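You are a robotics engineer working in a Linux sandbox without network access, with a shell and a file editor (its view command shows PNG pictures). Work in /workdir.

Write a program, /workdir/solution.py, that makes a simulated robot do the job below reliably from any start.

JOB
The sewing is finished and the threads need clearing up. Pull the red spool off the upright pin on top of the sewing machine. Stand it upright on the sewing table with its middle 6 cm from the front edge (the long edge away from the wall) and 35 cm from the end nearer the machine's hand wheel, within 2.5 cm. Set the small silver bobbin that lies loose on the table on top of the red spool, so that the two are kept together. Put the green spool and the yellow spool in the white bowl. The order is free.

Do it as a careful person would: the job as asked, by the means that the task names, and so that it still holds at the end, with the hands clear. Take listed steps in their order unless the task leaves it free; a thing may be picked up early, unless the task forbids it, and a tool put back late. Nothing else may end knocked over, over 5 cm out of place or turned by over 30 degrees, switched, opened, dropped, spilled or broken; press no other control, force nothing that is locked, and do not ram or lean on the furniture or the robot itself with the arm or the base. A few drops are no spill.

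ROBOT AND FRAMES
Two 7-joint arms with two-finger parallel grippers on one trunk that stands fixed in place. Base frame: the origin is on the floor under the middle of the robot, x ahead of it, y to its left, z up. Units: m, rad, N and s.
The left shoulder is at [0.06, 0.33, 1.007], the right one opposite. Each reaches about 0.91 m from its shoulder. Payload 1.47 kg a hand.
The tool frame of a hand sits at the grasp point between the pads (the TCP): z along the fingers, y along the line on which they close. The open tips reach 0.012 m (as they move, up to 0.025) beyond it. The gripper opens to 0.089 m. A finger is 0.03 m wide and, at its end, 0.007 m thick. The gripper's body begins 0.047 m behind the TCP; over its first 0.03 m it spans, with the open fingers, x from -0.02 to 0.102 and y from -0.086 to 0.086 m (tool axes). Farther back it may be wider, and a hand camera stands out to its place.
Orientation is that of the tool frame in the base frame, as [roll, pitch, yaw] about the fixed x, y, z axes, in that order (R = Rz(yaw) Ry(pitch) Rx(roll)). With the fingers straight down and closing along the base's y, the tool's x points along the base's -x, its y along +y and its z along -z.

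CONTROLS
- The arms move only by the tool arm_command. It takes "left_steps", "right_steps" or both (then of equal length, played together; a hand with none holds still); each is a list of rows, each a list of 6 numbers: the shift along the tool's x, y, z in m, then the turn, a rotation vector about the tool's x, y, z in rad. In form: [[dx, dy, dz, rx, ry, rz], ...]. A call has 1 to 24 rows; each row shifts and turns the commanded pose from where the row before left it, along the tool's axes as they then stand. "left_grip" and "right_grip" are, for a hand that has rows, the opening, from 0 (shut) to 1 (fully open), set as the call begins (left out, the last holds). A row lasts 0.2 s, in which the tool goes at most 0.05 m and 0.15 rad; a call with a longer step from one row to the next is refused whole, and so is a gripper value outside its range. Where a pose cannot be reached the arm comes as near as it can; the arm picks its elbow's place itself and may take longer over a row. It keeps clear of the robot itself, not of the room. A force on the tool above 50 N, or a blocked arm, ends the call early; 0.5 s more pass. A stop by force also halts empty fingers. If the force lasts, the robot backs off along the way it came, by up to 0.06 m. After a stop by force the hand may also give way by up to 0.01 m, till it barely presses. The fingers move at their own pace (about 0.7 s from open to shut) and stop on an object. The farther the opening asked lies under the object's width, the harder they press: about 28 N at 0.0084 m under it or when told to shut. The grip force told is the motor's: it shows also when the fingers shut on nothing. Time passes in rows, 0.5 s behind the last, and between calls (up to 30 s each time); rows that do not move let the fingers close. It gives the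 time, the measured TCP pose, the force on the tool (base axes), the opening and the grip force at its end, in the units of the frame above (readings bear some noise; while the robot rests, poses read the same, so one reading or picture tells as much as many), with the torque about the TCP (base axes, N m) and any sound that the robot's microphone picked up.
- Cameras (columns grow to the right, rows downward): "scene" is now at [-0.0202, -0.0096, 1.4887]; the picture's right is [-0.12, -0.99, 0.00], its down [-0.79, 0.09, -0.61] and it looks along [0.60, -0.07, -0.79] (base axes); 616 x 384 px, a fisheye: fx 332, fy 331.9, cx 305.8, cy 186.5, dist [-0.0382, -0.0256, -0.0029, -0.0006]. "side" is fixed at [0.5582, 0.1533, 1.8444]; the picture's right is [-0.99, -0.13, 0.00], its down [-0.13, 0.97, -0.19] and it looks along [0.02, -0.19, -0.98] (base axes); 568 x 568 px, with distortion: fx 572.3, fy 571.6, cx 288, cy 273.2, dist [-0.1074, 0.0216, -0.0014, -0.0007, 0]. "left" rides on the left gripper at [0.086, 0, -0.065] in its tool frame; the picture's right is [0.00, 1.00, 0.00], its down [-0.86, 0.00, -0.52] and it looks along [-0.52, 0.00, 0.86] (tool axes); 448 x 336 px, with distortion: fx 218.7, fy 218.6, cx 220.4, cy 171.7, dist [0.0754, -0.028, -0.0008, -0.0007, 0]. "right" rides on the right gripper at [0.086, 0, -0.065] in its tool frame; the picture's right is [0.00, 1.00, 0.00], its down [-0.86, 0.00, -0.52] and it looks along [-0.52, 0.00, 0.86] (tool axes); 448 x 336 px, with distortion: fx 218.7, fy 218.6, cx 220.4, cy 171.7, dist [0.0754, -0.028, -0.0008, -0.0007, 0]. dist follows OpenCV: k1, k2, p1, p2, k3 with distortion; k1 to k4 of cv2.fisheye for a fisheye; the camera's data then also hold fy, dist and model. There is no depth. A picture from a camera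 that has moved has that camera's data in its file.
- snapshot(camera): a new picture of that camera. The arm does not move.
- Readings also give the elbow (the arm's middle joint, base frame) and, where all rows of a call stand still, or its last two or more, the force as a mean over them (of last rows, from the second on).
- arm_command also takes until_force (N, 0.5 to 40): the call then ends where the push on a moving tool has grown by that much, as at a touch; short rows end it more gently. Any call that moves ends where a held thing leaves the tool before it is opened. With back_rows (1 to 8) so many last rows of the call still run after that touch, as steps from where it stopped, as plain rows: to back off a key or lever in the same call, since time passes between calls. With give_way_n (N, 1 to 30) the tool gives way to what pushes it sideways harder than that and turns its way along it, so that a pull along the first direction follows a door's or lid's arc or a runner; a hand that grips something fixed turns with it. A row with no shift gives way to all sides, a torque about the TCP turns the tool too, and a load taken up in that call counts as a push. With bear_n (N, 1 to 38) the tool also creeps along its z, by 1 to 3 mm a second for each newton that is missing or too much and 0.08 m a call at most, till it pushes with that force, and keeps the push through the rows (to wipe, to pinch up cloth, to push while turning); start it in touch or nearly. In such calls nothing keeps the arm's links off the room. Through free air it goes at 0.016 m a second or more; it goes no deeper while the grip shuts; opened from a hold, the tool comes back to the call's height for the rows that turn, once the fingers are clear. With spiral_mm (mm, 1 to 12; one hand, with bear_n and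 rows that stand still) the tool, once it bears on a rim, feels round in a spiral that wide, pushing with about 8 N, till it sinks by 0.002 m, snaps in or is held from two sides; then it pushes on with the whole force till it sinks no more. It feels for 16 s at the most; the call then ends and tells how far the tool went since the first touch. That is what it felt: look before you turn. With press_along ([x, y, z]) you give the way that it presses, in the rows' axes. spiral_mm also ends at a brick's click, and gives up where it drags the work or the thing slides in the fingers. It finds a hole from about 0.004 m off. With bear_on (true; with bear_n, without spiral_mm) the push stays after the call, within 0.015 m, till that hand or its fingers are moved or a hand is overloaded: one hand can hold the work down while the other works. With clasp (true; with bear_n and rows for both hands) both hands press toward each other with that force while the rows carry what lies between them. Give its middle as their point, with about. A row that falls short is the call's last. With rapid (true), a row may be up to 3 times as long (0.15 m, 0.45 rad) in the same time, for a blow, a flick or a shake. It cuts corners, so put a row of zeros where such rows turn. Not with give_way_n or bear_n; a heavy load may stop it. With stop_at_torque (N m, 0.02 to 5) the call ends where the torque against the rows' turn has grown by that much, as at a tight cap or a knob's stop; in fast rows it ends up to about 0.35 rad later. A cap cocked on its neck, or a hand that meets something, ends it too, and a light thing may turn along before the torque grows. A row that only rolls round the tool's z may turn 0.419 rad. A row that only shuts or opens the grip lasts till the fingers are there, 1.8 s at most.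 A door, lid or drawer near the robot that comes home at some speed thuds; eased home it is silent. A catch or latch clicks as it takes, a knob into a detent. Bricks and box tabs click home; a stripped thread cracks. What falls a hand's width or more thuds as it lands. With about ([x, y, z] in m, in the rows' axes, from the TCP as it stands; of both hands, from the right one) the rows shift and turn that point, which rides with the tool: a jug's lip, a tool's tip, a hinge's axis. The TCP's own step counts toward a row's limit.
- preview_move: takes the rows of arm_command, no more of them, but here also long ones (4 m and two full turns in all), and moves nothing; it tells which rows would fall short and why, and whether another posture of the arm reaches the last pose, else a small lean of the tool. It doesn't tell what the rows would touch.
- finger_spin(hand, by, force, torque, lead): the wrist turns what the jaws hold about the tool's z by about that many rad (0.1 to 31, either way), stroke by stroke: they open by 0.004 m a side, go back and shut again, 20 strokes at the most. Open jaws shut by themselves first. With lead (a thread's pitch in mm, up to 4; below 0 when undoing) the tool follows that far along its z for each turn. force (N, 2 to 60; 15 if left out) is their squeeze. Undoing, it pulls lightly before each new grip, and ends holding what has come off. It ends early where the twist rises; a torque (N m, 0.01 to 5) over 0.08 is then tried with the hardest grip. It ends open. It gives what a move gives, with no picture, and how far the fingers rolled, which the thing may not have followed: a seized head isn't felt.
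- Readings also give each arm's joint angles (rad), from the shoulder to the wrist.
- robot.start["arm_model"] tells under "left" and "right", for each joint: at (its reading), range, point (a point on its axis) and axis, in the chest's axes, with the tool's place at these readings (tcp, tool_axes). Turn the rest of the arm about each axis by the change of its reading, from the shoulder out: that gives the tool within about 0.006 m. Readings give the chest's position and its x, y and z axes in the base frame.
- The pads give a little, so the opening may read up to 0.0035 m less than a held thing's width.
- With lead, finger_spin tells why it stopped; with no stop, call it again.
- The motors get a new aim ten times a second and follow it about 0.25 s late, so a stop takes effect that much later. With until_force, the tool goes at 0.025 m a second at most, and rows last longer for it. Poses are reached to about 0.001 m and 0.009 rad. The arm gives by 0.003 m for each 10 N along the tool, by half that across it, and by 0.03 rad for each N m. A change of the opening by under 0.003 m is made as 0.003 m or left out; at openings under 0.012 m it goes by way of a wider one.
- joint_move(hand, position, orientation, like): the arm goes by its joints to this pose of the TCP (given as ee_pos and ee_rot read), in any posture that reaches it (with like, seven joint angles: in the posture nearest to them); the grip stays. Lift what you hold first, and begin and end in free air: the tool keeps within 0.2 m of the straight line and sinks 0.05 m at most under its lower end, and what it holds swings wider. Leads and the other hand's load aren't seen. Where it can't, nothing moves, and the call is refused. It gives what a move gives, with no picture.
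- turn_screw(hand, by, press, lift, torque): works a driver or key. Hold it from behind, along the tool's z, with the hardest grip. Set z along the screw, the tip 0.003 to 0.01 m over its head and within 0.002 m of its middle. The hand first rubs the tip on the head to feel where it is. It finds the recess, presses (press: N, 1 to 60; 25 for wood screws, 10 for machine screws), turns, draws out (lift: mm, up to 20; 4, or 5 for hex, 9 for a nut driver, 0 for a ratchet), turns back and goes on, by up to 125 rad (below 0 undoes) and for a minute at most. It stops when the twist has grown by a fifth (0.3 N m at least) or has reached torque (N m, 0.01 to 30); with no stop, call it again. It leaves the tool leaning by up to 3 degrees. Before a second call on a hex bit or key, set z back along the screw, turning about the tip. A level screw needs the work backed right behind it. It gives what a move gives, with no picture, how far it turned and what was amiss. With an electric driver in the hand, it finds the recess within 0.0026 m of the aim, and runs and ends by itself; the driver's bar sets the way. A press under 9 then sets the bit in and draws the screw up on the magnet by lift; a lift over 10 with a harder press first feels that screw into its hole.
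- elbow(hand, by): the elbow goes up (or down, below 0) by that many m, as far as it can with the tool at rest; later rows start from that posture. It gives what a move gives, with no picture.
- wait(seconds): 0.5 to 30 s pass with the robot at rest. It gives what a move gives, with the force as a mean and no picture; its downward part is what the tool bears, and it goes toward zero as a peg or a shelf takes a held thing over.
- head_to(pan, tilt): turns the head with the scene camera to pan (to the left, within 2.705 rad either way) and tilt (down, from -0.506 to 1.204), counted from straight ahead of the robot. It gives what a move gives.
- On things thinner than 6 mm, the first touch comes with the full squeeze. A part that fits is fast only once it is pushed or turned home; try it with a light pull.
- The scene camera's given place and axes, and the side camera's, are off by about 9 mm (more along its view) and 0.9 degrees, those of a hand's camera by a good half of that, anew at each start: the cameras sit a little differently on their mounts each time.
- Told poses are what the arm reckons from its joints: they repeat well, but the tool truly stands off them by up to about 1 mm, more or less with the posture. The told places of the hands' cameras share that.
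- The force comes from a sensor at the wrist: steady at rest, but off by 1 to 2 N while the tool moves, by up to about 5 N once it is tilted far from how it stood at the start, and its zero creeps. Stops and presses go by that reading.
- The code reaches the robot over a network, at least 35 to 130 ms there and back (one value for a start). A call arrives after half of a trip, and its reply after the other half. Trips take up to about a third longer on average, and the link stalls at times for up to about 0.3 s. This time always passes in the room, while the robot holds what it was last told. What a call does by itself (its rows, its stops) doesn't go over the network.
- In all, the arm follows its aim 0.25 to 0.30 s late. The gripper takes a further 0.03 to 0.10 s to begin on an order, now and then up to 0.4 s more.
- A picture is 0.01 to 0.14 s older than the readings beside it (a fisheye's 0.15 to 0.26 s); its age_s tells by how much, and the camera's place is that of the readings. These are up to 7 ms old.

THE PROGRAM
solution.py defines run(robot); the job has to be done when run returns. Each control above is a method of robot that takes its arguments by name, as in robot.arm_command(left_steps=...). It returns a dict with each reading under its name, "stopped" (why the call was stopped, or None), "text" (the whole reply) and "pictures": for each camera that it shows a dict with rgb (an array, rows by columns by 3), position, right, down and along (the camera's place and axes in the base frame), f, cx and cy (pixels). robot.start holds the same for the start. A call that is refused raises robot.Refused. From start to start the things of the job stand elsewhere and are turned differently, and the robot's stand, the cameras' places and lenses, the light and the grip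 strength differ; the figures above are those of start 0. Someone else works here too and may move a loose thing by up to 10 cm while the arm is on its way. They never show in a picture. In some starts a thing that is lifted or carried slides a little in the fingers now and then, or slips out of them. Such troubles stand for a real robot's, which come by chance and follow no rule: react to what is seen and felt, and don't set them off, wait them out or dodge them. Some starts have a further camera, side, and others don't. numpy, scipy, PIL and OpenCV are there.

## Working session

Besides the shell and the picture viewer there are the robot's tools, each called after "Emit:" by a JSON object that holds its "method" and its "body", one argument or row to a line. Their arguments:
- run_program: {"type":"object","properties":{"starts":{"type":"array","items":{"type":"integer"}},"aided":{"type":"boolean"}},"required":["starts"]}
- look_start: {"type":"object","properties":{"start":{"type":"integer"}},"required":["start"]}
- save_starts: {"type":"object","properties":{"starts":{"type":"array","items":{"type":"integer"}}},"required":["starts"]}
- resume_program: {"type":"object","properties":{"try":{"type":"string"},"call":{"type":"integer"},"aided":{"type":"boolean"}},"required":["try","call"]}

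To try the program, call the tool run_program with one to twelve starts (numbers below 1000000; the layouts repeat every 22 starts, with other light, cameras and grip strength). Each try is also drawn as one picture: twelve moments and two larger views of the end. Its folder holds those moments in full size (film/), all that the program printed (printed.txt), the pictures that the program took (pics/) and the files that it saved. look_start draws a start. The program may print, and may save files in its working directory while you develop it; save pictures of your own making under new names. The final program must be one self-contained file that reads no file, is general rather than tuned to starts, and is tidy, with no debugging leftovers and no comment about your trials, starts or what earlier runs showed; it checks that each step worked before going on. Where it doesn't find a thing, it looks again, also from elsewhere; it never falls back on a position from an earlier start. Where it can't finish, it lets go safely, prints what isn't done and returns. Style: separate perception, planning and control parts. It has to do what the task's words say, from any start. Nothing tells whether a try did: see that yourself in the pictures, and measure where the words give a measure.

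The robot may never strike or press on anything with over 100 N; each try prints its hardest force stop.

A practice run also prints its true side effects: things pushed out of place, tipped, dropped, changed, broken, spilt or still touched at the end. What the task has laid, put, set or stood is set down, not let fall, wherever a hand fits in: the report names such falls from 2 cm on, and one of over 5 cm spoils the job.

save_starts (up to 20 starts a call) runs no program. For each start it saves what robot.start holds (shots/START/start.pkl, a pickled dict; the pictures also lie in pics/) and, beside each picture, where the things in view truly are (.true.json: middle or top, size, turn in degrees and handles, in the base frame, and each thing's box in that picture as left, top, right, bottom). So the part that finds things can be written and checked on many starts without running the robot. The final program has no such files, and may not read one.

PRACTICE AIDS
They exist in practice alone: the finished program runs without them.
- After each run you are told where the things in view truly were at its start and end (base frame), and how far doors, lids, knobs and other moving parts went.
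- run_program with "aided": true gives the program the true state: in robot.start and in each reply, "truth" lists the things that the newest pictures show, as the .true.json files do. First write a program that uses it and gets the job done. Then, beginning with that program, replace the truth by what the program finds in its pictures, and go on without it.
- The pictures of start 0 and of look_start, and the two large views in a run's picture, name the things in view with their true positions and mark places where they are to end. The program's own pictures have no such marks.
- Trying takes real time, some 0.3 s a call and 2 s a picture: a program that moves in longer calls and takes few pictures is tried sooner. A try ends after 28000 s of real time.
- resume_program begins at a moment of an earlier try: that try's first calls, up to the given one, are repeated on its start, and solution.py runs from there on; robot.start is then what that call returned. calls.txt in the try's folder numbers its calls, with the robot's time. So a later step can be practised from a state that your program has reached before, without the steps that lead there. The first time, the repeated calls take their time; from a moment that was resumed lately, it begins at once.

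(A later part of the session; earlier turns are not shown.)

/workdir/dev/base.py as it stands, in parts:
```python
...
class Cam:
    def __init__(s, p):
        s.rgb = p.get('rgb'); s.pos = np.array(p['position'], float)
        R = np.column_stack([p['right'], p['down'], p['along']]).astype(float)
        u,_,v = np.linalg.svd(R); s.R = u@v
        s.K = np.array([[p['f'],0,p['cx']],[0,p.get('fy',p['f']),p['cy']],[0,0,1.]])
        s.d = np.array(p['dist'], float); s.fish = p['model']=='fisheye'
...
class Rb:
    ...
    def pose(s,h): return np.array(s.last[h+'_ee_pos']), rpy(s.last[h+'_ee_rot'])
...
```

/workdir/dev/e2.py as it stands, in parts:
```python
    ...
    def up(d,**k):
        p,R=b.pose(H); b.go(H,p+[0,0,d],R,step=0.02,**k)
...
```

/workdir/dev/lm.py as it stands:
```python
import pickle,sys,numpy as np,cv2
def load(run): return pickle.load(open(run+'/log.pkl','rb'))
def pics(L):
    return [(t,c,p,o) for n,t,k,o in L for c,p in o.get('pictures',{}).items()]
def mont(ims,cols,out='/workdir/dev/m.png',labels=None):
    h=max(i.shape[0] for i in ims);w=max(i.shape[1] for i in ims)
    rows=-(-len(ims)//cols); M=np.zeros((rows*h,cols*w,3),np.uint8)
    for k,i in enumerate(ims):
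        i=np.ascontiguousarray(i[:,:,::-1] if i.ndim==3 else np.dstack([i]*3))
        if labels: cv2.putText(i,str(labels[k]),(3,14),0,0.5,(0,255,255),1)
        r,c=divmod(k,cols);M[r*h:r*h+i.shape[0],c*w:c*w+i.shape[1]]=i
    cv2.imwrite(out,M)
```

```bash
mkdir -p /workdir/src; cd /workdir/src; cat > a_head.py <<'E'
"""Clear up the threads at a sewing table.

The green and the yellow spool go into the bowl, the red spool goes from the machine's pin to
its spot on the table, and the bobbin goes on top of the red spool.

Parts: models (shapes of the furniture, the things and the hand), perception (camera
calibration against the table's edges, finding things), planning (grasps, placements, routes),
control (moves, touch, grip) and the job itself.

Perception and planning work in the table frame. Its origin lies on the table top under the
machine's spool pin, x points to the wall, y away from the hand wheel and z up. A hand's pose is
[x, y, z, azimuth, tilt]: the jaws close along a level line, and the fingers lean by the tilt
from straight down toward the azimuth, with the camera on the far side.
"""
import itertools
import math
from dataclasses import dataclass, field, replace

import cv2
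import numpy as np
from scipy import ndimage
from scipy.optimize import least_squares
from scipy.sparse.csgraph import dijkstra
from scipy.spatial.transform import Rotation

UP = np.array([0.0, 0.0, 1.0])
HANDS = ("right", "left")


class Trouble(Exception):
    """A step did not work; the job looks again and goes on from what it sees."""


E
cat > b_model.py <<'E'
# ======================================================================================
# Models
# ======================================================================================

def heading(azimuth):
    return np.array([math.cos(azimuth), math.sin(azimuth), 0.0])


def wrap(angle):
    return (angle + math.pi) % math.tau - math.pi


def circle(centre, axis, radius, count=20):
    u = np.cross(axis, UP if abs(axis[2]) < 0.9 else heading(0.0))
    u /= np.linalg.norm(u)
    angles = np.linspace(0, math.tau, count, endpoint=False)[:, None]
    return centre + radius * (np.cos(angles) * u + np.sin(angles) * np.cross(axis, u))


class Box:
    def __init__(self, xs, ys, zs):
        low, high = np.array([xs, ys, zs], float).T
        self.centre, self.half = (low + high) / 2, (high - low) / 2
        self.outline = np.array(list(itertools.product(xs, ys, zs)), float)

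    def distance(self, points):
        gap = np.abs(points - self.centre) - self.half
        return np.linalg.norm(np.maximum(gap, 0), axis=-1) + np.minimum(gap.max(-1), 0)


class Cylinder:
    def __init__(self, start, end, radius):
        start, end = np.array(start, float), np.array(end, float)
        self.centre, self.half = (start + end) / 2, np.linalg.norm(end - start) / 2
        self.axis, self.radius = (end - self.centre) / self.half, radius
        self.outline = np.vstack([circle(point, self.axis, radius) for point in (start, end)])

    def distance(self, points):
        offset = points - self.centre
        along = offset @ self.axis
        across = np.sqrt(np.maximum((offset ** 2).sum(-1) - along ** 2, 0)) - self.radius
        along = np.abs(along) - self.half
        inside = np.minimum(np.maximum(along, across), 0)
        return np.hypot(np.maximum(along, 0), np.maximum(across, 0)) + inside


class Bowl:
    RADIUS, HEIGHT, FLOOR, WALL = 0.067, 0.068, 0.019, 0.004
    PROFILE = np.array([(0.0, 0.015), (0.034, 0.015), (0.05, 0.026), (0.06, 0.043), (0.065, 0.065)])

    def __init__(self, xy):
        self.centre = np.array([xy[0], xy[1], 0.0])
        self.rim = circle(self.centre + self.HEIGHT * UP, UP, self.RADIUS, 40)
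        self.outline = np.vstack([circle(self.centre + z * UP, UP, r, 40) for r, z in
                                  ((self.RADIUS, self.HEIGHT), (0.06, 0.04), (0.032, 0.0))])

    def distance(self, points):
        offset = points - self.centre
        r, z = np.hypot(offset[..., 0], offset[..., 1]), offset[..., 2]
        nearest = np.inf
        for (r0, z0), (dr, dz) in zip(self.PROFILE, np.diff(self.PROFILE, axis=0)):
            share = np.clip(((r - r0) * dr + (z - z0) * dz) / (dr ** 2 + dz ** 2), 0, 1)
            nearest = np.minimum(nearest, np.hypot(r - r0 - share * dr, z - z0 - share * dz))
        return nearest - self.WALL

    def holds(self, point):
        return np.linalg.norm((point - self.centre)[:2]) < 0.055 and point[2] < self.HEIGHT


@dataclass(frozen=True)
class Kind:
    radius: float
    half: float        # half its length
    width: float       # between the jaws when held
    tip_height: float  # of the finger tips over its foot when it is gripped upright


SPOOL = Kind(radius=0.015, half=0.0235, width=0.0272, tip_height=0.019)
BOBBIN = Kind(radius=0.0105, half=0.006, width=0.0207, tip_height=0.002)
SPOOLS = ("green", "yellow", "red")


@dataclass
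class Thing:
    name: str
    centre: np.ndarray
    axis: np.ndarray = field(default_factory=UP.copy)  # from its foot to its top

    @property
    def kind(self):
        return SPOOL if self.name in SPOOLS else BOBBIN

    @property
    def upright(self):
        return self.axis[2] > 0.9

    @property
    def bottom(self):
        level = math.hypot(*self.axis[:2])
        return self.centre[2] - self.kind.half * abs(self.axis[2]) - self.kind.radius * level

    def at(self, along):
        return self.centre + along * self.axis

    def solid(self):
        return Cylinder(self.at(-self.kind.half), self.at(self.kind.half), self.kind.radius)

    def in_tool(self, pose):
        axes = tool_axes(pose)
        return Thing(self.name, (self.centre - pose[:3]) @ axes, self.axis @ axes)

    def from_tool(self, pose):
        axes = tool_axes(pose)
        return Thing(self.name, pose[:3] + axes @ self.centre, axes @ self.axis)


USUAL_TABLE_HEIGHT = 0.76
TABLE_X, TABLE_Y = (-0.235, 0.235), (-0.365, 0.585)
PLATE_X, PLATE_Y, PLATE_TOP = (-0.088, 0.088), (-0.130, 0.252), 0.004
PIN_SEAT = 0.208  # height of a spool's foot on the pin
RED_SPOT = np.array([TABLE_X[0] + 0.06, TABLE_Y[0] + 0.35, 0.0])

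TABLE = Box(TABLE_X, TABLE_Y, (-0.3, 0.0))
PLATE = Box(np.add(PLATE_X, (-0.003, 0.003)), np.add(PLATE_Y, (-0.003, 0.003)), (-0.1, PLATE_TOP))
BOLTS = [Cylinder((x, y, 0.0), (x, y, 0.008), 0.009)
         for x in (-0.075, 0.075) for y in (-0.1125, 0.04)]
MACHINE = [
    Cylinder((0, -0.06, 0), (0, -0.06, 0.16), 0.033),          # pillar
    Box((-0.071, -0.02), (-0.079, -0.039), (0.084, 0.104)),    # bobbin winder
    Cylinder((0, -0.11, 0.175), (0, 0.18, 0.175), 0.028),      # arm
    Box((-0.045, 0.035), (0.165, 0.255), (0.0, 0.21)),         # head, needle and lever
    Cylinder((0, -0.137, 0.175), (0, -0.115, 0.175), 0.076),   # hand wheel
    Cylinder((0, -0.195, 0.11), (0, -0.13, 0.11), 0.011),      # crank
    Cylinder((0, 0, 0.19), (0, 0, 0.221), 0.021),              # seat of the pin
]
ROOM = [
    Box((0.24, 0.6), (-2, 2), (-1, 2)),                        # wall
    Box((0.07, 0.3), (-0.1, 0.33), (0.34, 0.7)),               # cabinet over the machine
    Box((-0.16, 0.03), (-0.6, -0.46), (0.1, 0.16)),            # nose of the ironing board
    Box((-0.28, 0.2), (-1.5, -0.56), (-1, 0.16)),              # ironing board
    Box((-0.3, 0.3), (0.6, 1.5), (-1, 0.22)),                  # shelf beside the table
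]


def within(point, xs, ys, margin=0.0):
    return (xs[0] - margin <= point[0] <= xs[1] + margin
            and ys[0] - margin <= point[1] <= ys[1] + margin)


def ground_height(point):
    return PLATE_TOP if within(point, PLATE_X, PLATE_Y) else 0.0


def tool_axes(poses):
    """The tool's axes, as columns, for one pose or an array of them."""
    poses = np.asarray(poses, float)
    ca, sa, ct, st = (f(poses[..., i]) for i in (3, 4) for f in (np.cos, np.sin))
    x = np.stack([ca * ct, sa * ct, st], -1)
    y = np.stack([sa, -ca, np.zeros_like(ca)], -1)
    z = np.stack([ca * st, sa * st, -ct], -1)
    return np.stack([x, y, z], -1)


def shifted(pose, shift):
    return pose + np.r_[shift, 0.0, 0.0]


FINGER_HALF_WIDTH = 0.015
CAMERA_IN_TOOL = np.array([0.086, 0.0, -0.065])
WRIST_BACK, WRIST_OFFSET = 0.247, 0.076


def finger_tip(opening):
    """How far the tips reach beyond the TCP; the linkage pushes them out as they close."""
    return math.sqrt(0.055 ** 2 - (opening / 2 - 0.009) ** 2) - 0.0303


def finger_outlines(opening):
    """Corners of the fingers' tips and roots in the tool frame."""
    tip, half = finger_tip(opening), FINGER_HALF_WIDTH
    return [Box((-half, half), (side * opening / 2, side * (opening / 2 + thick)), zs).outline
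            for side in (-1, 1)
            for thick, zs in ((0.007, (tip - 0.02, tip)), (0.012, (tip - 0.04, tip - 0.016)),
                              (0.036, (tip - 0.075, tip - 0.04)))]


def hand_spheres(opening):
    """Spheres (x, y, z, radius) in the tool frame that cover the hand and any wrist posture."""
    tip, gap = finger_tip(opening), opening / 2
    spheres = []
    for side in (-1, 1):
        for x in np.linspace(-FINGER_HALF_WIDTH, FINGER_HALF_WIDTH, 4):
            spheres += [(x, side * (gap + out), tip - back, 0.0) for out, back in
                        ((0, 0), (0.007, 0), (0, 0.01), (0.007, 0.01), (0, 0.02), (0.012, 0.018),
                         (0, 0.03), (0.012, 0.03))]
        for x in (-0.005, 0.005):
            spheres += [(x, side * (gap + 0.012), tip - 0.046, 0.012),
                        (x, side * (gap + 0.026), tip - 0.061, 0.012),
                        (x, side * (gap / 2 + 0.031), tip / 2 - 0.076, 0.012)]
        spheres += [(0, side * 0.01, -0.064, 0.02), (0, side * 0.03, -0.064, 0.02),
                    (0, side * 0.023, -0.09, 0.03), (0, side * 0.014, -0.12, 0.038)]
    spheres += [(0, 0, -0.095, 0.033), (*CAMERA_IN_TOOL, 0.023),
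                (0.065, 0, -0.09, 0.012), (0.048, 0, -0.108, 0.012)]
    spheres += [(0, 0, z, 0.042) for z in (-0.15, -0.18, -0.21)]
    for offset, back, radius in ((WRIST_OFFSET, WRIST_BACK, 0.047), (0.035, 0.22, 0.045)):
        spheres += [(*point, radius) for point in circle(-back * UP, UP, offset, 10)]
    return np.array(spheres)


def held_points(held):
    """Points on a held thing, as spheres of no radius in the tool frame."""
    rings = [circle(held.at(share * held.kind.half), held.axis, held.kind.radius, 10)
             for share in (-1, 0, 1)]
    return np.pad(np.vstack(rings), ((0, 0), (0, 1)))


E
cat > c_percept.py <<'E'
# ======================================================================================
# Perception
# ======================================================================================

def ramp(value, low, high):
    return np.clip((value - low) / (high - low), 0, 1)


def hues(colour):
    """Log ratios red/green and green/blue, which do not depend on brightness."""
    logs = np.log(colour + 8.0)
    return logs[..., 0] - logs[..., 1], logs[..., 1] - logs[..., 2]


def warmth(colour):
    return sum(hues(colour))


def thread_share(colour, name):
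    """How surely each pixel shows thread of that colour, from 0 to 1."""
    rg, gb = hues(colour)
    if name == "green":
        return ramp(-rg, 0.08, 0.28) * ramp(gb, -0.05, 0.1)
    if name == "yellow":
        return ramp(gb - rg, 0.22, 0.48) * ramp(rg, -0.05, 0.08) * ramp(gb, 0.4, 0.55)
    return ramp(rg - gb, 0.35, 0.7) * ramp(rg, 0.45, 0.6)


def white_share(colour, level):
    """How surely each pixel is white, given the picture's usual brightness."""
    return ramp(colour.min(-1) / level, 0.75, 1.25)


def climb(score, start, steps, halvings):
    """Pattern search for the best score."""
    point, steps = np.array(start, float), np.array(steps, float)
    best = score(point)
    for _ in range(halvings + 1):
        for _ in range(12):
            trials = point + np.vstack([np.diag(steps), -np.diag(steps)])
            scores = [score(trial) for trial in trials]
            if max(scores) <= best:
                break
            best, point = max(scores), trials[int(np.argmax(scores))]
        steps /= 2
    return best, point


class Calibration:
    """The table's pose in the base frame and how each camera truly sits on its mount."""

    CAMERAS = ("scene",) + HANDS
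    SPREAD = np.array([[0.008, 0.008, 0.012] + [0.016] * 3] + [[0.005, 0.005, 0.008] + [0.01] * 3] * 2)

    def __init__(self):
        self.table = np.array([0.0, 0.0, USUAL_TABLE_HEIGHT, 0.0])  # x, y, z, yaw
        self.mounts = np.zeros((3, 6))                              # shift and turn, camera axes
        self.sightings = []

    def frame(self):
        return self.table[:3], Rotation.from_euler("z", self.table[3]).as_matrix()

    def camera_pose(self, view):
        origin, axes = self.frame()
        mount = self.mounts[self.CAMERAS.index(view.camera)]
        position = view.told_position + view.told_axes @ mount[:3]
        turned = view.told_axes @ Rotation.from_rotvec(mount[3:]).as_matrix()
        return (position - origin) @ axes, axes.T @ turned

    def locate_table(self, view):
        """Search a wide view for the wooden top with the machine's dark plate on it."""
        self.table, self.sightings = np.array([0.0, 0.0, USUAL_TABLE_HEIGHT, 0.0]), []
        patch = Patch(view, (0.8, 0.0, 0.0), 1.2, 0.005)
        wood = ndimage.uniform_filter(ramp(warmth(patch.colour), 0.25, 0.45) * patch.valid, 3)
        points, normals = edge_samples(view.position, 0.03, every=True)[:2]
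        grid = np.array(list(itertools.product(np.arange(0.5, 1.1, 0.01), np.arange(-0.4, 0.5, 0.01))))
        best = -1.0
        for yaw in np.radians(np.arange(-24, 25, 3)):
            turn = Rotation.from_euler("z", yaw).as_matrix()[:2, :2]
            inside, outside = (
                patch.look_up(wood, grid[:, None] + (points + side * normals)[:, :2] @ turn.T)
                for side in (0.018, -0.018))
            scores = (inside - outside).mean(1)
            if scores.max() > best:
                best, found = scores.max(), (*grid[scores.argmax()], USUAL_TABLE_HEIGHT, yaw)
        self.table = np.array(found)
        return best > 0.3

    def add(self, view, solids):
        """Refine the calibration with the edges of the table and the plate in this view."""
        known = any(sighting[0].camera == view.camera for sighting in self.sightings)
        self.sightings.append(None)
        for span in (0.008, 0.005) if known else (0.025, 0.012, 0.006):
            self.sightings[-1] = (view, *find_edges(view, span, solids))
            self.solve()

    def solve(self):
        def misfit(values):
            self.table, self.mounts = values[:4], values[4:].reshape(3, 6)
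            parts = [(self.mounts / self.SPREAD).ravel() * 0.7,
                     (self.table - before) / (0.1, 0.1, 0.02, 0.3)]
            for view, rays, points, normals in self.sightings:
                position, axes = self.camera_pose(view)
                rays = rays @ axes.T
                lengths = (points[:, 2] - position[2]) / rays[:, 2]
                errors = ((position + lengths[:, None] * rays - points) * normals).sum(1)
                parts.append(errors / np.hypot(0.0008, 0.8 * lengths / view.focal[0]))
            return np.concatenate(parts)

        before = np.r_[self.table[:2], USUAL_TABLE_HEIGHT, self.table[3]]
        fit = least_squares(misfit, np.r_[self.table, self.mounts.ravel()], loss="soft_l1",
                            f_scale=0.7, x_scale=0.01, max_nfev=15, ftol=1e-4)
        misfit(fit.x)


class View:
    """One picture, with its camera placed in the table frame by the current calibration."""

    def __init__(self, camera, picture, calibration, hand_solids=()):
        self.camera, self.calibration, self.hand_solids = camera, calibration, hand_solids
        self.image = cv2.GaussianBlur(np.asarray(picture["rgb"], np.float32), (0, 0), 0.6)
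        self.level = float(np.median(self.image.max(-1)))
        self.told_position = np.array(picture["position"], float)
        told = np.column_stack([picture[key] for key in ("right", "down", "along")])
        self.told_axes = Rotation.from_matrix(told).as_matrix()
        self.focal = np.array([picture["f"], picture.get("fy", picture["f"])], float)
        self.middle = np.array([picture["cx"], picture["cy"]], float)
        self.lens = np.array(picture.get("dist", np.zeros(5)), float)
        self.fisheye = picture.get("model") == "fisheye"

    @property
    def position(self):
        return self.calibration.camera_pose(self)[0]

    def in_camera(self, points):
        position, axes = self.calibration.camera_pose(self)
        return (points - position) @ axes

    def project(self, points):
        """Pixels of the points, and whether each lies in the picture."""
        local = self.in_camera(points)
        flat = local[..., :2] / np.maximum(local[..., 2:], 1e-4)
        r = np.maximum(np.linalg.norm(flat, axis=-1, keepdims=True), 1e-9)
        if self.fisheye:
            angle = np.arctan(r)
            bent = flat / r * angle * np.polyval([*self.lens[::-1], 1], angle ** 2)
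        else:
            k1, k2, p1, p2, k3 = self.lens
            bent = flat * (np.polyval([k3, k2, k1, 1], r ** 2) + 2 * flat @ [[p2], [p1]])
            bent += r ** 2 * [p2, p1]
        pixels = bent * self.focal + self.middle
        size = np.array(self.image.shape[1::-1])
        return pixels, (r[..., 0] < 1.6) & ((pixels > 1) & (pixels < size - 2)).all(-1)

    def colours(self, points):
        """Colours at a two-dimensional array of points, and whether each lies in the picture."""
        pixels, inside = self.project(points)
        pixels = np.where(inside[..., None], pixels, 0).astype(np.float32)
        return cv2.remap(self.image, pixels, None, cv2.INTER_LINEAR), inside

    def onto(self, points, height):
        """Where the lines of sight through the points meet a level plane."""
        position = self.position
        drop = np.maximum(position[2] - points[..., 2:], 0.004)
        return (position + (points - position) * (position[2] - height) / drop)[..., :2]

    def finger_outlines(self):
        origin, axes = self.calibration.frame()
        return [(outline - origin) @ axes for outline in self.hand_solids]


class Patch:
    """A view redrawn on a square of a level plane, as if seen from straight above."""

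    def __init__(self, view, centre, half, step, solids=()):
        self.view, self.height, self.step = view, centre[2], step
        self.eye = view.position
        self.corner = np.array(centre[:2]) - half
        ticks = np.arange(0, 2 * half, step)
        self.xy = self.corner + np.stack(np.meshgrid(ticks, ticks), -1)
        self.colour, self.valid = view.colours(
            np.dstack([self.xy, np.full(self.xy.shape[:2], self.height)]))
        hidden = self.blank()
        for outline in [solid.outline for solid in solids] + view.finger_outlines():
            low, high = outline[:, 2].min(), outline[:, 2].max()
            if high > self.height + 0.003 and low < self.eye[2]:
                self.fill(hidden, np.c_[outline[:, :2], np.maximum(outline[:, 2], self.height)])
        self.valid &= cv2.dilate(hidden, None, iterations=max(1, round(0.0015 / step))) == 0

    def blank(self):
        return np.zeros(self.valid.shape, np.uint8)

    def cells(self, points):
        """Grid coordinates at which the points are seen."""
        drop = np.maximum(self.eye[2] - points[..., 2:], 0.004)
        seen = self.eye + (points - self.eye) * (self.eye[2] - self.height) / drop
        return (seen[..., :2] - self.corner) / self.step

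    def fill(self, canvas, points, value=1):
        corners = np.round(np.clip(self.cells(points), -3e4, 3e4) * 8).astype(np.int32)
        return cv2.fillConvexPoly(canvas, cv2.convexHull(corners), value, shift=3)

    def look_up(self, layer, xy):
        cells = np.clip(np.round((xy - self.corner) / self.step).astype(int), 0, len(layer) - 1)
        return layer[cells[..., 1], cells[..., 0]]

    def covers(self, xs, ys, margin=0.0):
        x, y = self.xy[..., 0], self.xy[..., 1]
        return (x > xs[0] - margin) & (x < xs[1] + margin) & (y > ys[0] - margin) & (y < ys[1] + margin)

    def raised(self, xy, height):
        """The point at that height which is seen at xy in the patch."""
        share = (self.eye[2] - height) / (self.eye[2] - self.height)
        return np.r_[self.eye[:2] + (xy - self.eye[:2]) * share, height]


def edge_samples(eye, spacing, every=False):
    """Points on the outlines of the table and the plate, with level normals toward the wood."""
    points, normals = [], []
    for bounds, wood_inside in (((TABLE_X, TABLE_Y), True), ((PLATE_X, PLATE_Y), False)):
        for across, end in itertools.product((0, 1), (0, 1)):
            inward = np.eye(3)[across] * (1 - 2 * end)
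            line = bounds[across][end]
            eye_inside = (eye[across] - line) * inward[across] > 0
            if wood_inside and not (eye_inside or every):
                continue
            height = -0.002 if wood_inside else PLATE_TOP * eye_inside
            low, high = bounds[1 - across]
            for along in np.arange(low + 0.015, high - 0.012, spacing * (2 if wood_inside else 1)):
                points.append((line, along, height) if across == 0 else (along, line, height))
                normals.append(inward if wood_inside else -inward)
    return np.array(points), np.array(normals)


def find_edges(view, span, solids):
    """Lines of sight to where the wood ends, sought within span of the modelled edges."""
    points, normals = edge_samples(view.position, 0.02)
    pixel = np.linalg.norm(points - view.position, axis=1) / view.focal[0]
    offsets = np.linspace(-1, 1, 61) * (span + 3 * pixel[:, None])
    lines = points[:, None] + offsets[..., None] * normals[:, None]
    strips = [view.colours(lines + shift * np.cross(normals, UP)[:, None])
              for shift in np.linspace(-0.006, 0.006, 7)]
    colour = np.mean([strip[0] for strip in strips], 0)
    plan = Patch(view, (0.0, 0.11, 0.0), 0.52, 0.004, solids)
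    usable = (strips[3][1] & plan.look_up(plan.valid, lines[..., :2])).all(1)
    other, wood = colour[:, :8].mean(1), colour[:, -8:].mean(1)
    usable &= (warmth(wood) > 0.25) & (warmth(wood) - warmth(other) > 0.12)
    ratio = np.maximum(other[:, 0] / (other[:, 2] + 1), 1.0)
    profile = colour[..., 0] - ratio[:, None] * colour[..., 2]
    rays = []
    for index in np.flatnonzero(usable):
        blur = pixel[index] / (offsets[index, 1] - offsets[index, 0])
        slope = ndimage.gaussian_filter1d(profile[index], blur, order=1, mode="nearest")
        weights = np.maximum(slope - 0.5 * slope.max(), 0)
        weights *= np.abs(np.arange(len(slope)) - slope.argmax()) < 3 * blur
        rays.append((weights + 1e-9) @ lines[index] / (weights + 1e-9).sum())
    rays = view.in_camera(np.reshape(rays, (-1, 3)))
    return rays / np.linalg.norm(rays, axis=1, keepdims=True), points[usable], normals[usable]


def blobs(patch, mask):
    """Middle and area of each connected part of a mask, the largest first."""
    count, _, stats, middles = cv2.connectedComponentsWithStats(mask.astype(np.uint8))
    order = sorted(range(1, count), key=lambda index: -stats[index, cv2.CC_STAT_AREA])
    return [(patch.corner + middles[index] * patch.step,
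             stats[index, cv2.CC_STAT_AREA] * patch.step ** 2) for index in order]


class SpoolFit:
    """Scores poses of a spool by how well its outline explains a patch."""

    # Flange, thread and cap, each as rings of (distance from the spool's middle, radius).
    PARTS = (((-0.0235, 0.015), (-0.0215, 0.015)),
             ((-0.0215, 0.0125), (-0.017, 0.0137), (0.014, 0.0137), (0.0195, 0.0105)),
             ((0.0195, 0.0075), (0.0235, 0.0075)))

    def __init__(self, patch, name, on_white=False):
        self.patch = patch
        self.thread = (2 * thread_share(patch.colour, name) - 1) * patch.valid
        white = 2 * white_share(patch.colour, patch.view.level) - 1
        self.cap = white * patch.valid * (0.0 if on_white else 1.0)
        self.flange = np.maximum(self.cap, 0)

    def labels(self, spool):
        ring = circle(0.0, spool.axis, 1.0)
        canvas = self.patch.blank()
        parts = list(enumerate(self.PARTS, 1))
        for label, rings in parts if spool.axis @ (self.patch.eye - spool.centre) > 0 else parts[::-1]:
            self.patch.fill(canvas, np.vstack([spool.at(z) + r * ring for z, r in rings]), label)
        return canvas

    def score(self, spool):
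        labels = self.labels(spool)
        return sum(layer[labels == label].sum()
                   for label, layer in enumerate((self.flange, self.thread, self.cap), 1))

    def quality(self, spool):
        """The share of the visible thread that matches, and the share that is visible."""
        thread = self.labels(spool) == 2
        visible = (thread & self.patch.valid).sum()
        return (self.thread[thread] > 0).sum() / max(visible, 1), visible / max(thread.sum(), 1)


def fit_spool(view, name, point, support, solids, bowl=None):
    """Fit a standing or lying spool around a point; gives it and how much of it is seen."""
    patch = Patch(view, point, 0.055, 0.0006 if view.camera in HANDS else 0.0012, solids)
    if bowl is not None:
        patch.valid &= patch.fill(patch.blank(), bowl.rim) > 0
    fit = SpoolFit(patch, name, on_white=bowl is not None)

    def standing(values):
        return Thing(name, np.r_[values, support + SPOOL.half])

    def lying(values):
        return Thing(name, np.r_[values[:2], support + 0.0143], heading(values[2]))

    score, values = climb(lambda v: fit.score(standing(v)),
                          patch.raised(point[:2], support + SPOOL.half)[:2], (0.004, 0.004), 4)
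    spool = standing(values)
    if support < PIN_SEAT:
        xy = patch.raised(point[:2], support + 0.0143)[:2]
        angles = sorted(np.arange(0, math.tau, math.tau / 16),
                        key=lambda angle: -fit.score(lying([*xy, angle])))
        other, values = max((climb(lambda v: fit.score(lying(v)), [*xy, angle], (0.003, 0.003, 0.2), 3)
                             for angle in (angles[0], angles[0] + math.pi)), key=lambda r: r[0])
        if other > 1.06 * score:
            spool = lying(values)
    matched, visible = fit.quality(spool)
    return (spool, visible) if matched > 0.6 else (None, 0.0)


def find_spool(view, name, bowl, solids):
    """A spool on the pin, in the bowl or on the table, and the share of it that is seen."""
    seat = (PIN_SEAT + SPOOL.half) * UP
    if name == "red" and view.position[2] > seat[2] + 0.05:
        patch = Patch(view, seat, 0.035, 0.001)
        for xy, area in blobs(patch, patch.valid & (thread_share(patch.colour, name) > 0.5))[:1]:
            if area > 2e-4:
                spool, visible = fit_spool(view, name, np.r_[xy, seat[2]], PIN_SEAT, ())
                if spool is not None and np.linalg.norm(spool.centre[:2]) < 0.012:
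                    return spool, visible
    patch = Patch(view, (0.0, 0.11, 0.03), 0.52, 0.002, MACHINE)
    mask = patch.valid & patch.covers(TABLE_X, TABLE_Y, 0.03) & (thread_share(patch.colour, name) > 0.5)
    for xy, area in blobs(patch, ndimage.binary_opening(mask, np.ones((2, 2))))[:3]:
        if not 1.2e-4 < area < 4e-3:
            continue
        point = patch.raised(xy, Bowl.FLOOR + SPOOL.half)
        if bowl is not None and bowl.holds(point):
            spool, visible = fit_spool(view, name, point, Bowl.FLOOR, solids, bowl)
            return (spool, visible) if spool is not None else (Thing(name, point), 0.1)
        hiding = solids + ([] if bowl is None else [bowl])
        spool, visible = fit_spool(view, name, np.r_[xy, patch.height], ground_height(xy), hiding)
        if spool is not None and within(spool.centre, TABLE_X, TABLE_Y, 0.01):
            return spool, visible
    return None, 0.0


def outline_contrast(patch, points, gap):
    """Mean colour step across a closed outline, and the share of the outline that is seen."""
    cells = patch.cells(points)
    normals = np.roll(cells, 1, 0) - np.roll(cells, -1, 0)
    normals = normals[:, ::-1] * (1, -1) / (np.linalg.norm(normals, axis=1, keepdims=True) + 1e-9)
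    sides = (cells + np.array([-1, 1])[:, None, None] * normals * gap / patch.step).astype(np.float32)
    colour = cv2.remap(patch.colour, sides, None, cv2.INTER_LINEAR)
    seen = cv2.remap(patch.valid.astype(np.uint8), sides, None, cv2.INTER_NEAREST).all(0)
    steps = np.linalg.norm(np.log((colour[0] + 8) / (colour[1] + 8)), axis=1)
    steps += 2 * np.abs(warmth(colour[0]) - warmth(colour[1]))
    return np.where(seen, np.tanh(steps), 0.2).mean(), seen.mean()


def find_bowl(view):
    """The bowl, as a large white disc on the table, and the share of its rim that is seen."""
    patch = Patch(view, (0.0, 0.11, Bowl.HEIGHT), 0.52, 0.004, MACHINE)
    pale = ramp(warmth(patch.colour), 0.45, 0.3) * ramp(patch.colour.min(-1) / view.level, 0.5, 0.8)
    white = (pale * (0.5 + white_share(patch.colour, view.level)) - 0.4) * patch.valid
    radius = np.hypot(*np.mgrid[-24:25, -24:25]) * patch.step
    inner, ring = radius < Bowl.RADIUS, (radius > Bowl.RADIUS) & (radius < Bowl.RADIUS + 0.02)
    response = cv2.filter2D(white.astype(np.float32), -1, inner / inner.sum() - ring / ring.sum())
    response[~patch.covers(TABLE_X, TABLE_Y, -0.02)] = 0
    if response.max() < 0.3:
        return None, 0.0
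    xy = patch.xy.reshape(-1, 2)[response.argmax()]
    patch = Patch(view, (*xy, Bowl.HEIGHT), 0.11, 0.001, MACHINE)
    gap = max(0.002, 1.2 * np.linalg.norm(patch.eye - Bowl(xy).centre) / view.focal[0])
    starts = xy + np.array(list(itertools.product(np.arange(-0.018, 0.019, 0.003), repeat=2)))

    def contrast(values):
        return outline_contrast(patch, Bowl(values).rim, gap)

    start = max(starts, key=lambda values: contrast(values)[0])
    score, xy = climb(lambda values: contrast(values)[0], start, (0.002, 0.002), 2)
    return (Bowl(xy), contrast(xy)[1]) if score > 0.45 else (None, 0.0)


def bobbin_contrast(patch, bobbin):
    """How well a bobbin's two flanges match edges in the patch, and how much of them is seen."""
    toward = bobbin.axis * math.copysign(BOBBIN.half, bobbin.axis @ (patch.eye - bobbin.centre))
    gap = max(0.0009, 1.2 * np.linalg.norm(patch.eye - bobbin.centre) / patch.view.focal[0])
    near, far = (outline_contrast(patch, circle(bobbin.centre + side * toward, bobbin.axis,
                                                BOBBIN.radius, 32), gap) for side in (1, -1))
    weight = 0.2 if bobbin.upright else 0.5
    return (1 - weight) * near[0] + weight * far[0], near[1]


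def best_on_grid(score, start, half, step):
    ticks = np.arange(-half, half + step / 2, step)
    start = max((start + np.array(shift) for shift in itertools.product(ticks, ticks)), key=score)
    return climb(score, start, (step / 2, step / 2), 2)


def fit_bobbin(view, point, solids):
    """Fit a flat bobbin near a point; gives its score, the bobbin and the share that is seen."""
    patch = Patch(view, point + BOBBIN.half * UP, 0.035, 0.0005, solids)

    def flat(values):
        return Thing("bobbin", np.r_[values, point[2]])

    score, xy = best_on_grid(lambda v: bobbin_contrast(patch, flat(v))[0], point[:2], 0.008, 0.002)
    return score, flat(xy), bobbin_contrast(patch, flat(xy))[1]


def find_bobbin(view, solids):
    """The bobbin, as a small grey disc on the wood, and the share of it that is seen."""
    patch = Patch(view, (-0.05, 0.0, 2 * BOBBIN.half), 0.4, 0.0016, solids)
    wood = patch.valid & patch.covers(TABLE_X, TABLE_Y, 0.02)
    wood &= patch.fill(patch.blank(), TABLE.outline[1::2]) > 0
    wood &= patch.fill(patch.blank(), PLATE.outline[1::2]) == 0
    radius = np.hypot(*np.mgrid[-14:15, -14:15]) * patch.step
    warm = (warmth(patch.colour) * wood).astype(np.float32)
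    means = []
    for kernel in (radius < 0.009, (radius > 0.013) & (radius < 0.022)):
        kernel = kernel / kernel.sum()
        share = cv2.filter2D(wood.astype(np.float32), -1, kernel)
        means.append(np.where(share > 0.4, cv2.filter2D(warm, -1, kernel) / (share + 1e-6), np.nan))
    response = np.nan_to_num((means[1] - means[0]) * (means[1] > 0.25))
    peaks = np.flatnonzero((response == ndimage.maximum_filter(response, 15)) & (response > 0.1))
    fits = []
    for peak in sorted(peaks, key=lambda index: -response.flat[index])[:4]:
        xy = patch.xy.reshape(-1, 2)[peak]
        score, bobbin, visible = fit_bobbin(view, np.r_[xy, BOBBIN.half], solids)
        if score > 0.42 and within(bobbin.centre, TABLE_X, TABLE_Y):
            fits.append((score + response.flat[peak], bobbin, visible))
    return max(fits, key=lambda fit: fit[0])[1:] if fits else (None, 0.0)


E
cd ../dev; cat > pe.py <<'E'
import sys,pickle,time
sys.path.insert(0,'/workdir/dev')
exec(''.join(open(f'/workdir/src/{n}.py').read() for n in('a_head','b_model','c_percept')))
from lm import *
np.set_printoptions(precision=4,suppress=True,linewidth=200)
def mkview(c,p,cal,last):
    sol=[]
    if c in HANDS:
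        R=Rotation.from_euler('xyz',last[c+'_ee_rot']).as_matrix()
        sol=[np.array(last[c+'_ee_pos'])+o@R.T for o in finger_outlines(last[c+'_gripper_width'])]
    return View(c,p,cal,sol)
if __name__=='__main__':
  for run in sys.argv[1:]:
    L=load(run); cal=Calibration(); last=None; first=True
    for n,t,k,o in L:
        if 'right_ee_pos' in o: last=o
        for c,p in o.get('pictures',{}).items():
            v=mkview(c,p,cal,last); t0=time.time()
            if first:
                if c!='scene': continue
                print(cal.locate_table(v),cal.table); first=False
            cal.add(v,MACHINE); t1=time.time()
            og,ax=cal.frame(); bowl,bv=find_bowl(v); res=[]
            if bowl: res.append(('bowl',bowl.centre+0.034*UP,bv,1))
            for nm in SPOOLS:
                s,vis=find_spool(v,nm,bowl,MACHINE)
                if s: res.append((nm,s.centre,vis,s.upright))
            if c!='scene':
                s,vis=find_bobbin(v,MACHINE+([bowl] if bowl else []))
                if s: res.append(('bob',s.centre,vis,1))
            T=np.array([x['centre'] for x in o['truth'] if x['name'] in('thread spool','bobbin','batter bowl')]); out=''
            for nm,ce,vis,u in res:
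                e=og+ax@ce-T; e=e[np.linalg.norm(e,axis=1).argmin()]; out+=f" {nm[:3]}{'' if u else 'L'}({e[0]*1e3:.0f},{e[1]*1e3:.0f})v{vis:.1f}"
            print(t[:8],c[0],len(cal.sightings[-1][1]),cal.table,f'{t1-t0:.1f}+{time.time()-t1:.1f}s',out)
    print(cal.mounts)
E
python3 pe.py ../runs/003_start0 | head -14;  python3 pe.py ../runs/004_start0
```

```text
True [0.74 0.07 0.76 0.  ]
a s 66 [0.7546 0.0616 0.7672 0.0019] 0.6+0.3s  bow(-12,-2)v1.0 gre(-6,1)v1.0 yel(-6,1)v1.0 red(-5,1)v1.0
greenhov r 12 [ 0.7594  0.0559  0.7681 -0.0043] 0.1+0.5s  gre(-4,1)v1.0 yel(-3,1)v1.0 bob(-11,29)v0.5
greenat r 3 [0.7573 0.0589 0.7692 0.0022] 0.1+0.4s  gre(-5,2)v1.0 bob(-8,2)v1.0
greenshu r 4 [0.7569 0.0594 0.7693 0.0031] 0.1+0.4s  gre(-5,2)v0.7 bob(-15,-17)v0.5
carry r 19 [0.7563 0.0613 0.7705 0.0039] 0.1+0.5s  greL(-5,-31)v0.3 bob(-8,-1)v1.0
bowl r 12 [ 0.7439  0.0607  0.7703 -0.0016] 0.1+0.4s  bob(-2,217)v1.0
down r 5 [ 0.7445  0.0607  0.7702 -0.0017] 0.1+0.4s  bow(-17,-5)v0.5 gre(-17,-5)v0.6
open r 5 [ 0.7445  0.0606  0.77   -0.0019] 0.1+0.5s  gre(-7,1)v0.9
left r 12 [ 0.7443  0.0607  0.7698 -0.0019] 0.1+0.5s  gre(-8,3)v1.0 bob(-15,208)v1.0
yellowho r 14 [ 0.7437  0.0595  0.7709 -0.0047] 0.1+0.4s  yel(-18,4)v1.0 bob(-9,6)v1.0
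yellowat r 7 [ 0.7439  0.059   0.7711 -0.0053] 0.1+0.4s  yel(-18,3)v1.0 bob(-22,4)v1.0
yellowsh r 7 [ 0.7441  0.0582  0.7711 -0.0062] 0.1+0.4s  yel(-18,3)v0.7 bob(-22,2)v0.7
bowl r 14 [ 0.7443  0.0587  0.7708 -0.0055] 0.1+0.5s  bow(-16,-6)v0.7 gre(-5,3)v0.8 yel(-28,-28)v0.1 bob(-14,205)v1.0
down r 4 [ 0.7446  0.0596  0.7708 -0.0046] 0.1+0.5s  bow(-6,4)v0.6 gre(8,14)v0.8 yel(-17,-6)v0.6
open r 4 [ 0.7448  0.0601  0.7707 -0.004 ] 0.1+0.5s  bow(-5,4)v0.6 gre(9,13)v0.9 yel(-17,-5)v0.7
left r 15 [ 0.7448  0.0596  0.7705 -0.0044] 0.1+0.5s  bow(-5,3)v0.7 gre(-2,5)v1.0 yel(-18,-5)v1.0 bob(-15,207)v1.0
redhover r 35 [ 0.745   0.0626  0.7665 -0.0018] 0.1+0.4s  red(-18,1)v1.0 bob(89,51)v0.5
redat r 35 [ 0.7454  0.061   0.7713 -0.0036] 0.1+0.4s  red(-18,-1)v1.0 bob(84,51)v0.5
redshut r 35 [ 0.7455  0.0607  0.7749 -0.0041] 0.1+0.5s  bow(0,5)v0.6 gre(-17,-0)v1.0 yel(-17,-1)v1.0 red(-18,-2)v0.5
lifted r 36 [ 0.7456  0.0607  0.7762 -0.004 ] 0.1+0.6s  bow(-1,5)v0.7 gre(-18,-1)v1.0 yel(-17,-0)v1.0
pin r 34 [ 0.7455  0.0628  0.7806 -0.0019] 0.1+0.5s  bow(-3,7)v1.0 gre(-18,1)v1.0 yel(-18,1)v1.0 red(-20,-0)v1.0 bob(-17,212)v1.0
goal r 26 [ 0.7467  0.0624  0.7641 -0.0016] 0.2+0.4s 
open r 16 [ 0.7469  0.0619  0.7595 -0.002 ] 0.1+0.4s 
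left r 25 [ 0.7472  0.0627  0.7598 -0.0012] 0.1+0.6s  bow(-3,3)v0.4 gre(-1,8)v0.5 yel(-16,-1)v0.4 bob(-18,4)v1.0
bobhover r 20 [0.7477 0.0642 0.7588 0.0004] 0.1+0.4s  bob(-16,1)v1.0
bobat r 11 [ 0.748   0.0616  0.7562 -0.0024] 0.2+0.4s  bob(-14,-1)v1.0
bobshut r 12 [ 0.7483  0.0606  0.7551 -0.0033] 0.2+0.4s 
boblift r 11 [ 0.7486  0.0603  0.7553 -0.0035] 0.2+0.4s 
near r 36 [0.7499 0.0645 0.7555 0.001 ] 0.2+0.5s  bow(-1,5)v0.5 gre(-11,3)v1.0 yel(-10,9)v0.8
over r 33 [0.7513 0.067  0.757  0.0038] 0.2+0.6s  bow(-11,-3)v0.4 gre(-12,2)v0.5 yel(-11,8)v0.2
on r 34 [0.7523 0.0685 0.7579 0.0054] 0.2+0.5s  greL(-4,13)v0.4
open r 33 [0.7528 0.0692 0.7583 0.0061] 0.2+0.5s  greL(-4,13)v0.4
end s 53 [0.7528 0.0692 0.7583 0.0061] 0.2+0.3s  bow(-10,6)v1.0 gre(-9,10)v0.1 yelL(-18,2)v1.0 red(-7,8)v1.0
end r 36 [0.7528 0.0695 0.7584 0.0062] 0.2+0.5s  bow(-10,1)v0.6 gre(-10,8)v1.0 yel(-10,7)v1.0 bob(51,-13)v0.7
[[-0.0041  0.0074  0.009   0.0104 -0.0009 -0.0058]
 [-0.0078  0.0048  0.0085 -0.0051 -0.0101 -0.0127]
 [-0.      0.      0.     -0.     -0.     -0.    ]]Traceback (most recent call last):
  File "/workdir/dev/pe.py", line 18, in <module>
    v=mkview(c,p,cal,last); t0=time.time()
  File "/workdir/dev/pe.py", line 9, in mkview
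    R=Rotation.from_euler('xyz',last[c+'_ee_rot']).as_matrix()
                                ~~~~^^^^^^^^^^^^^
TypeError: 'NoneType' object is not subscriptable
```

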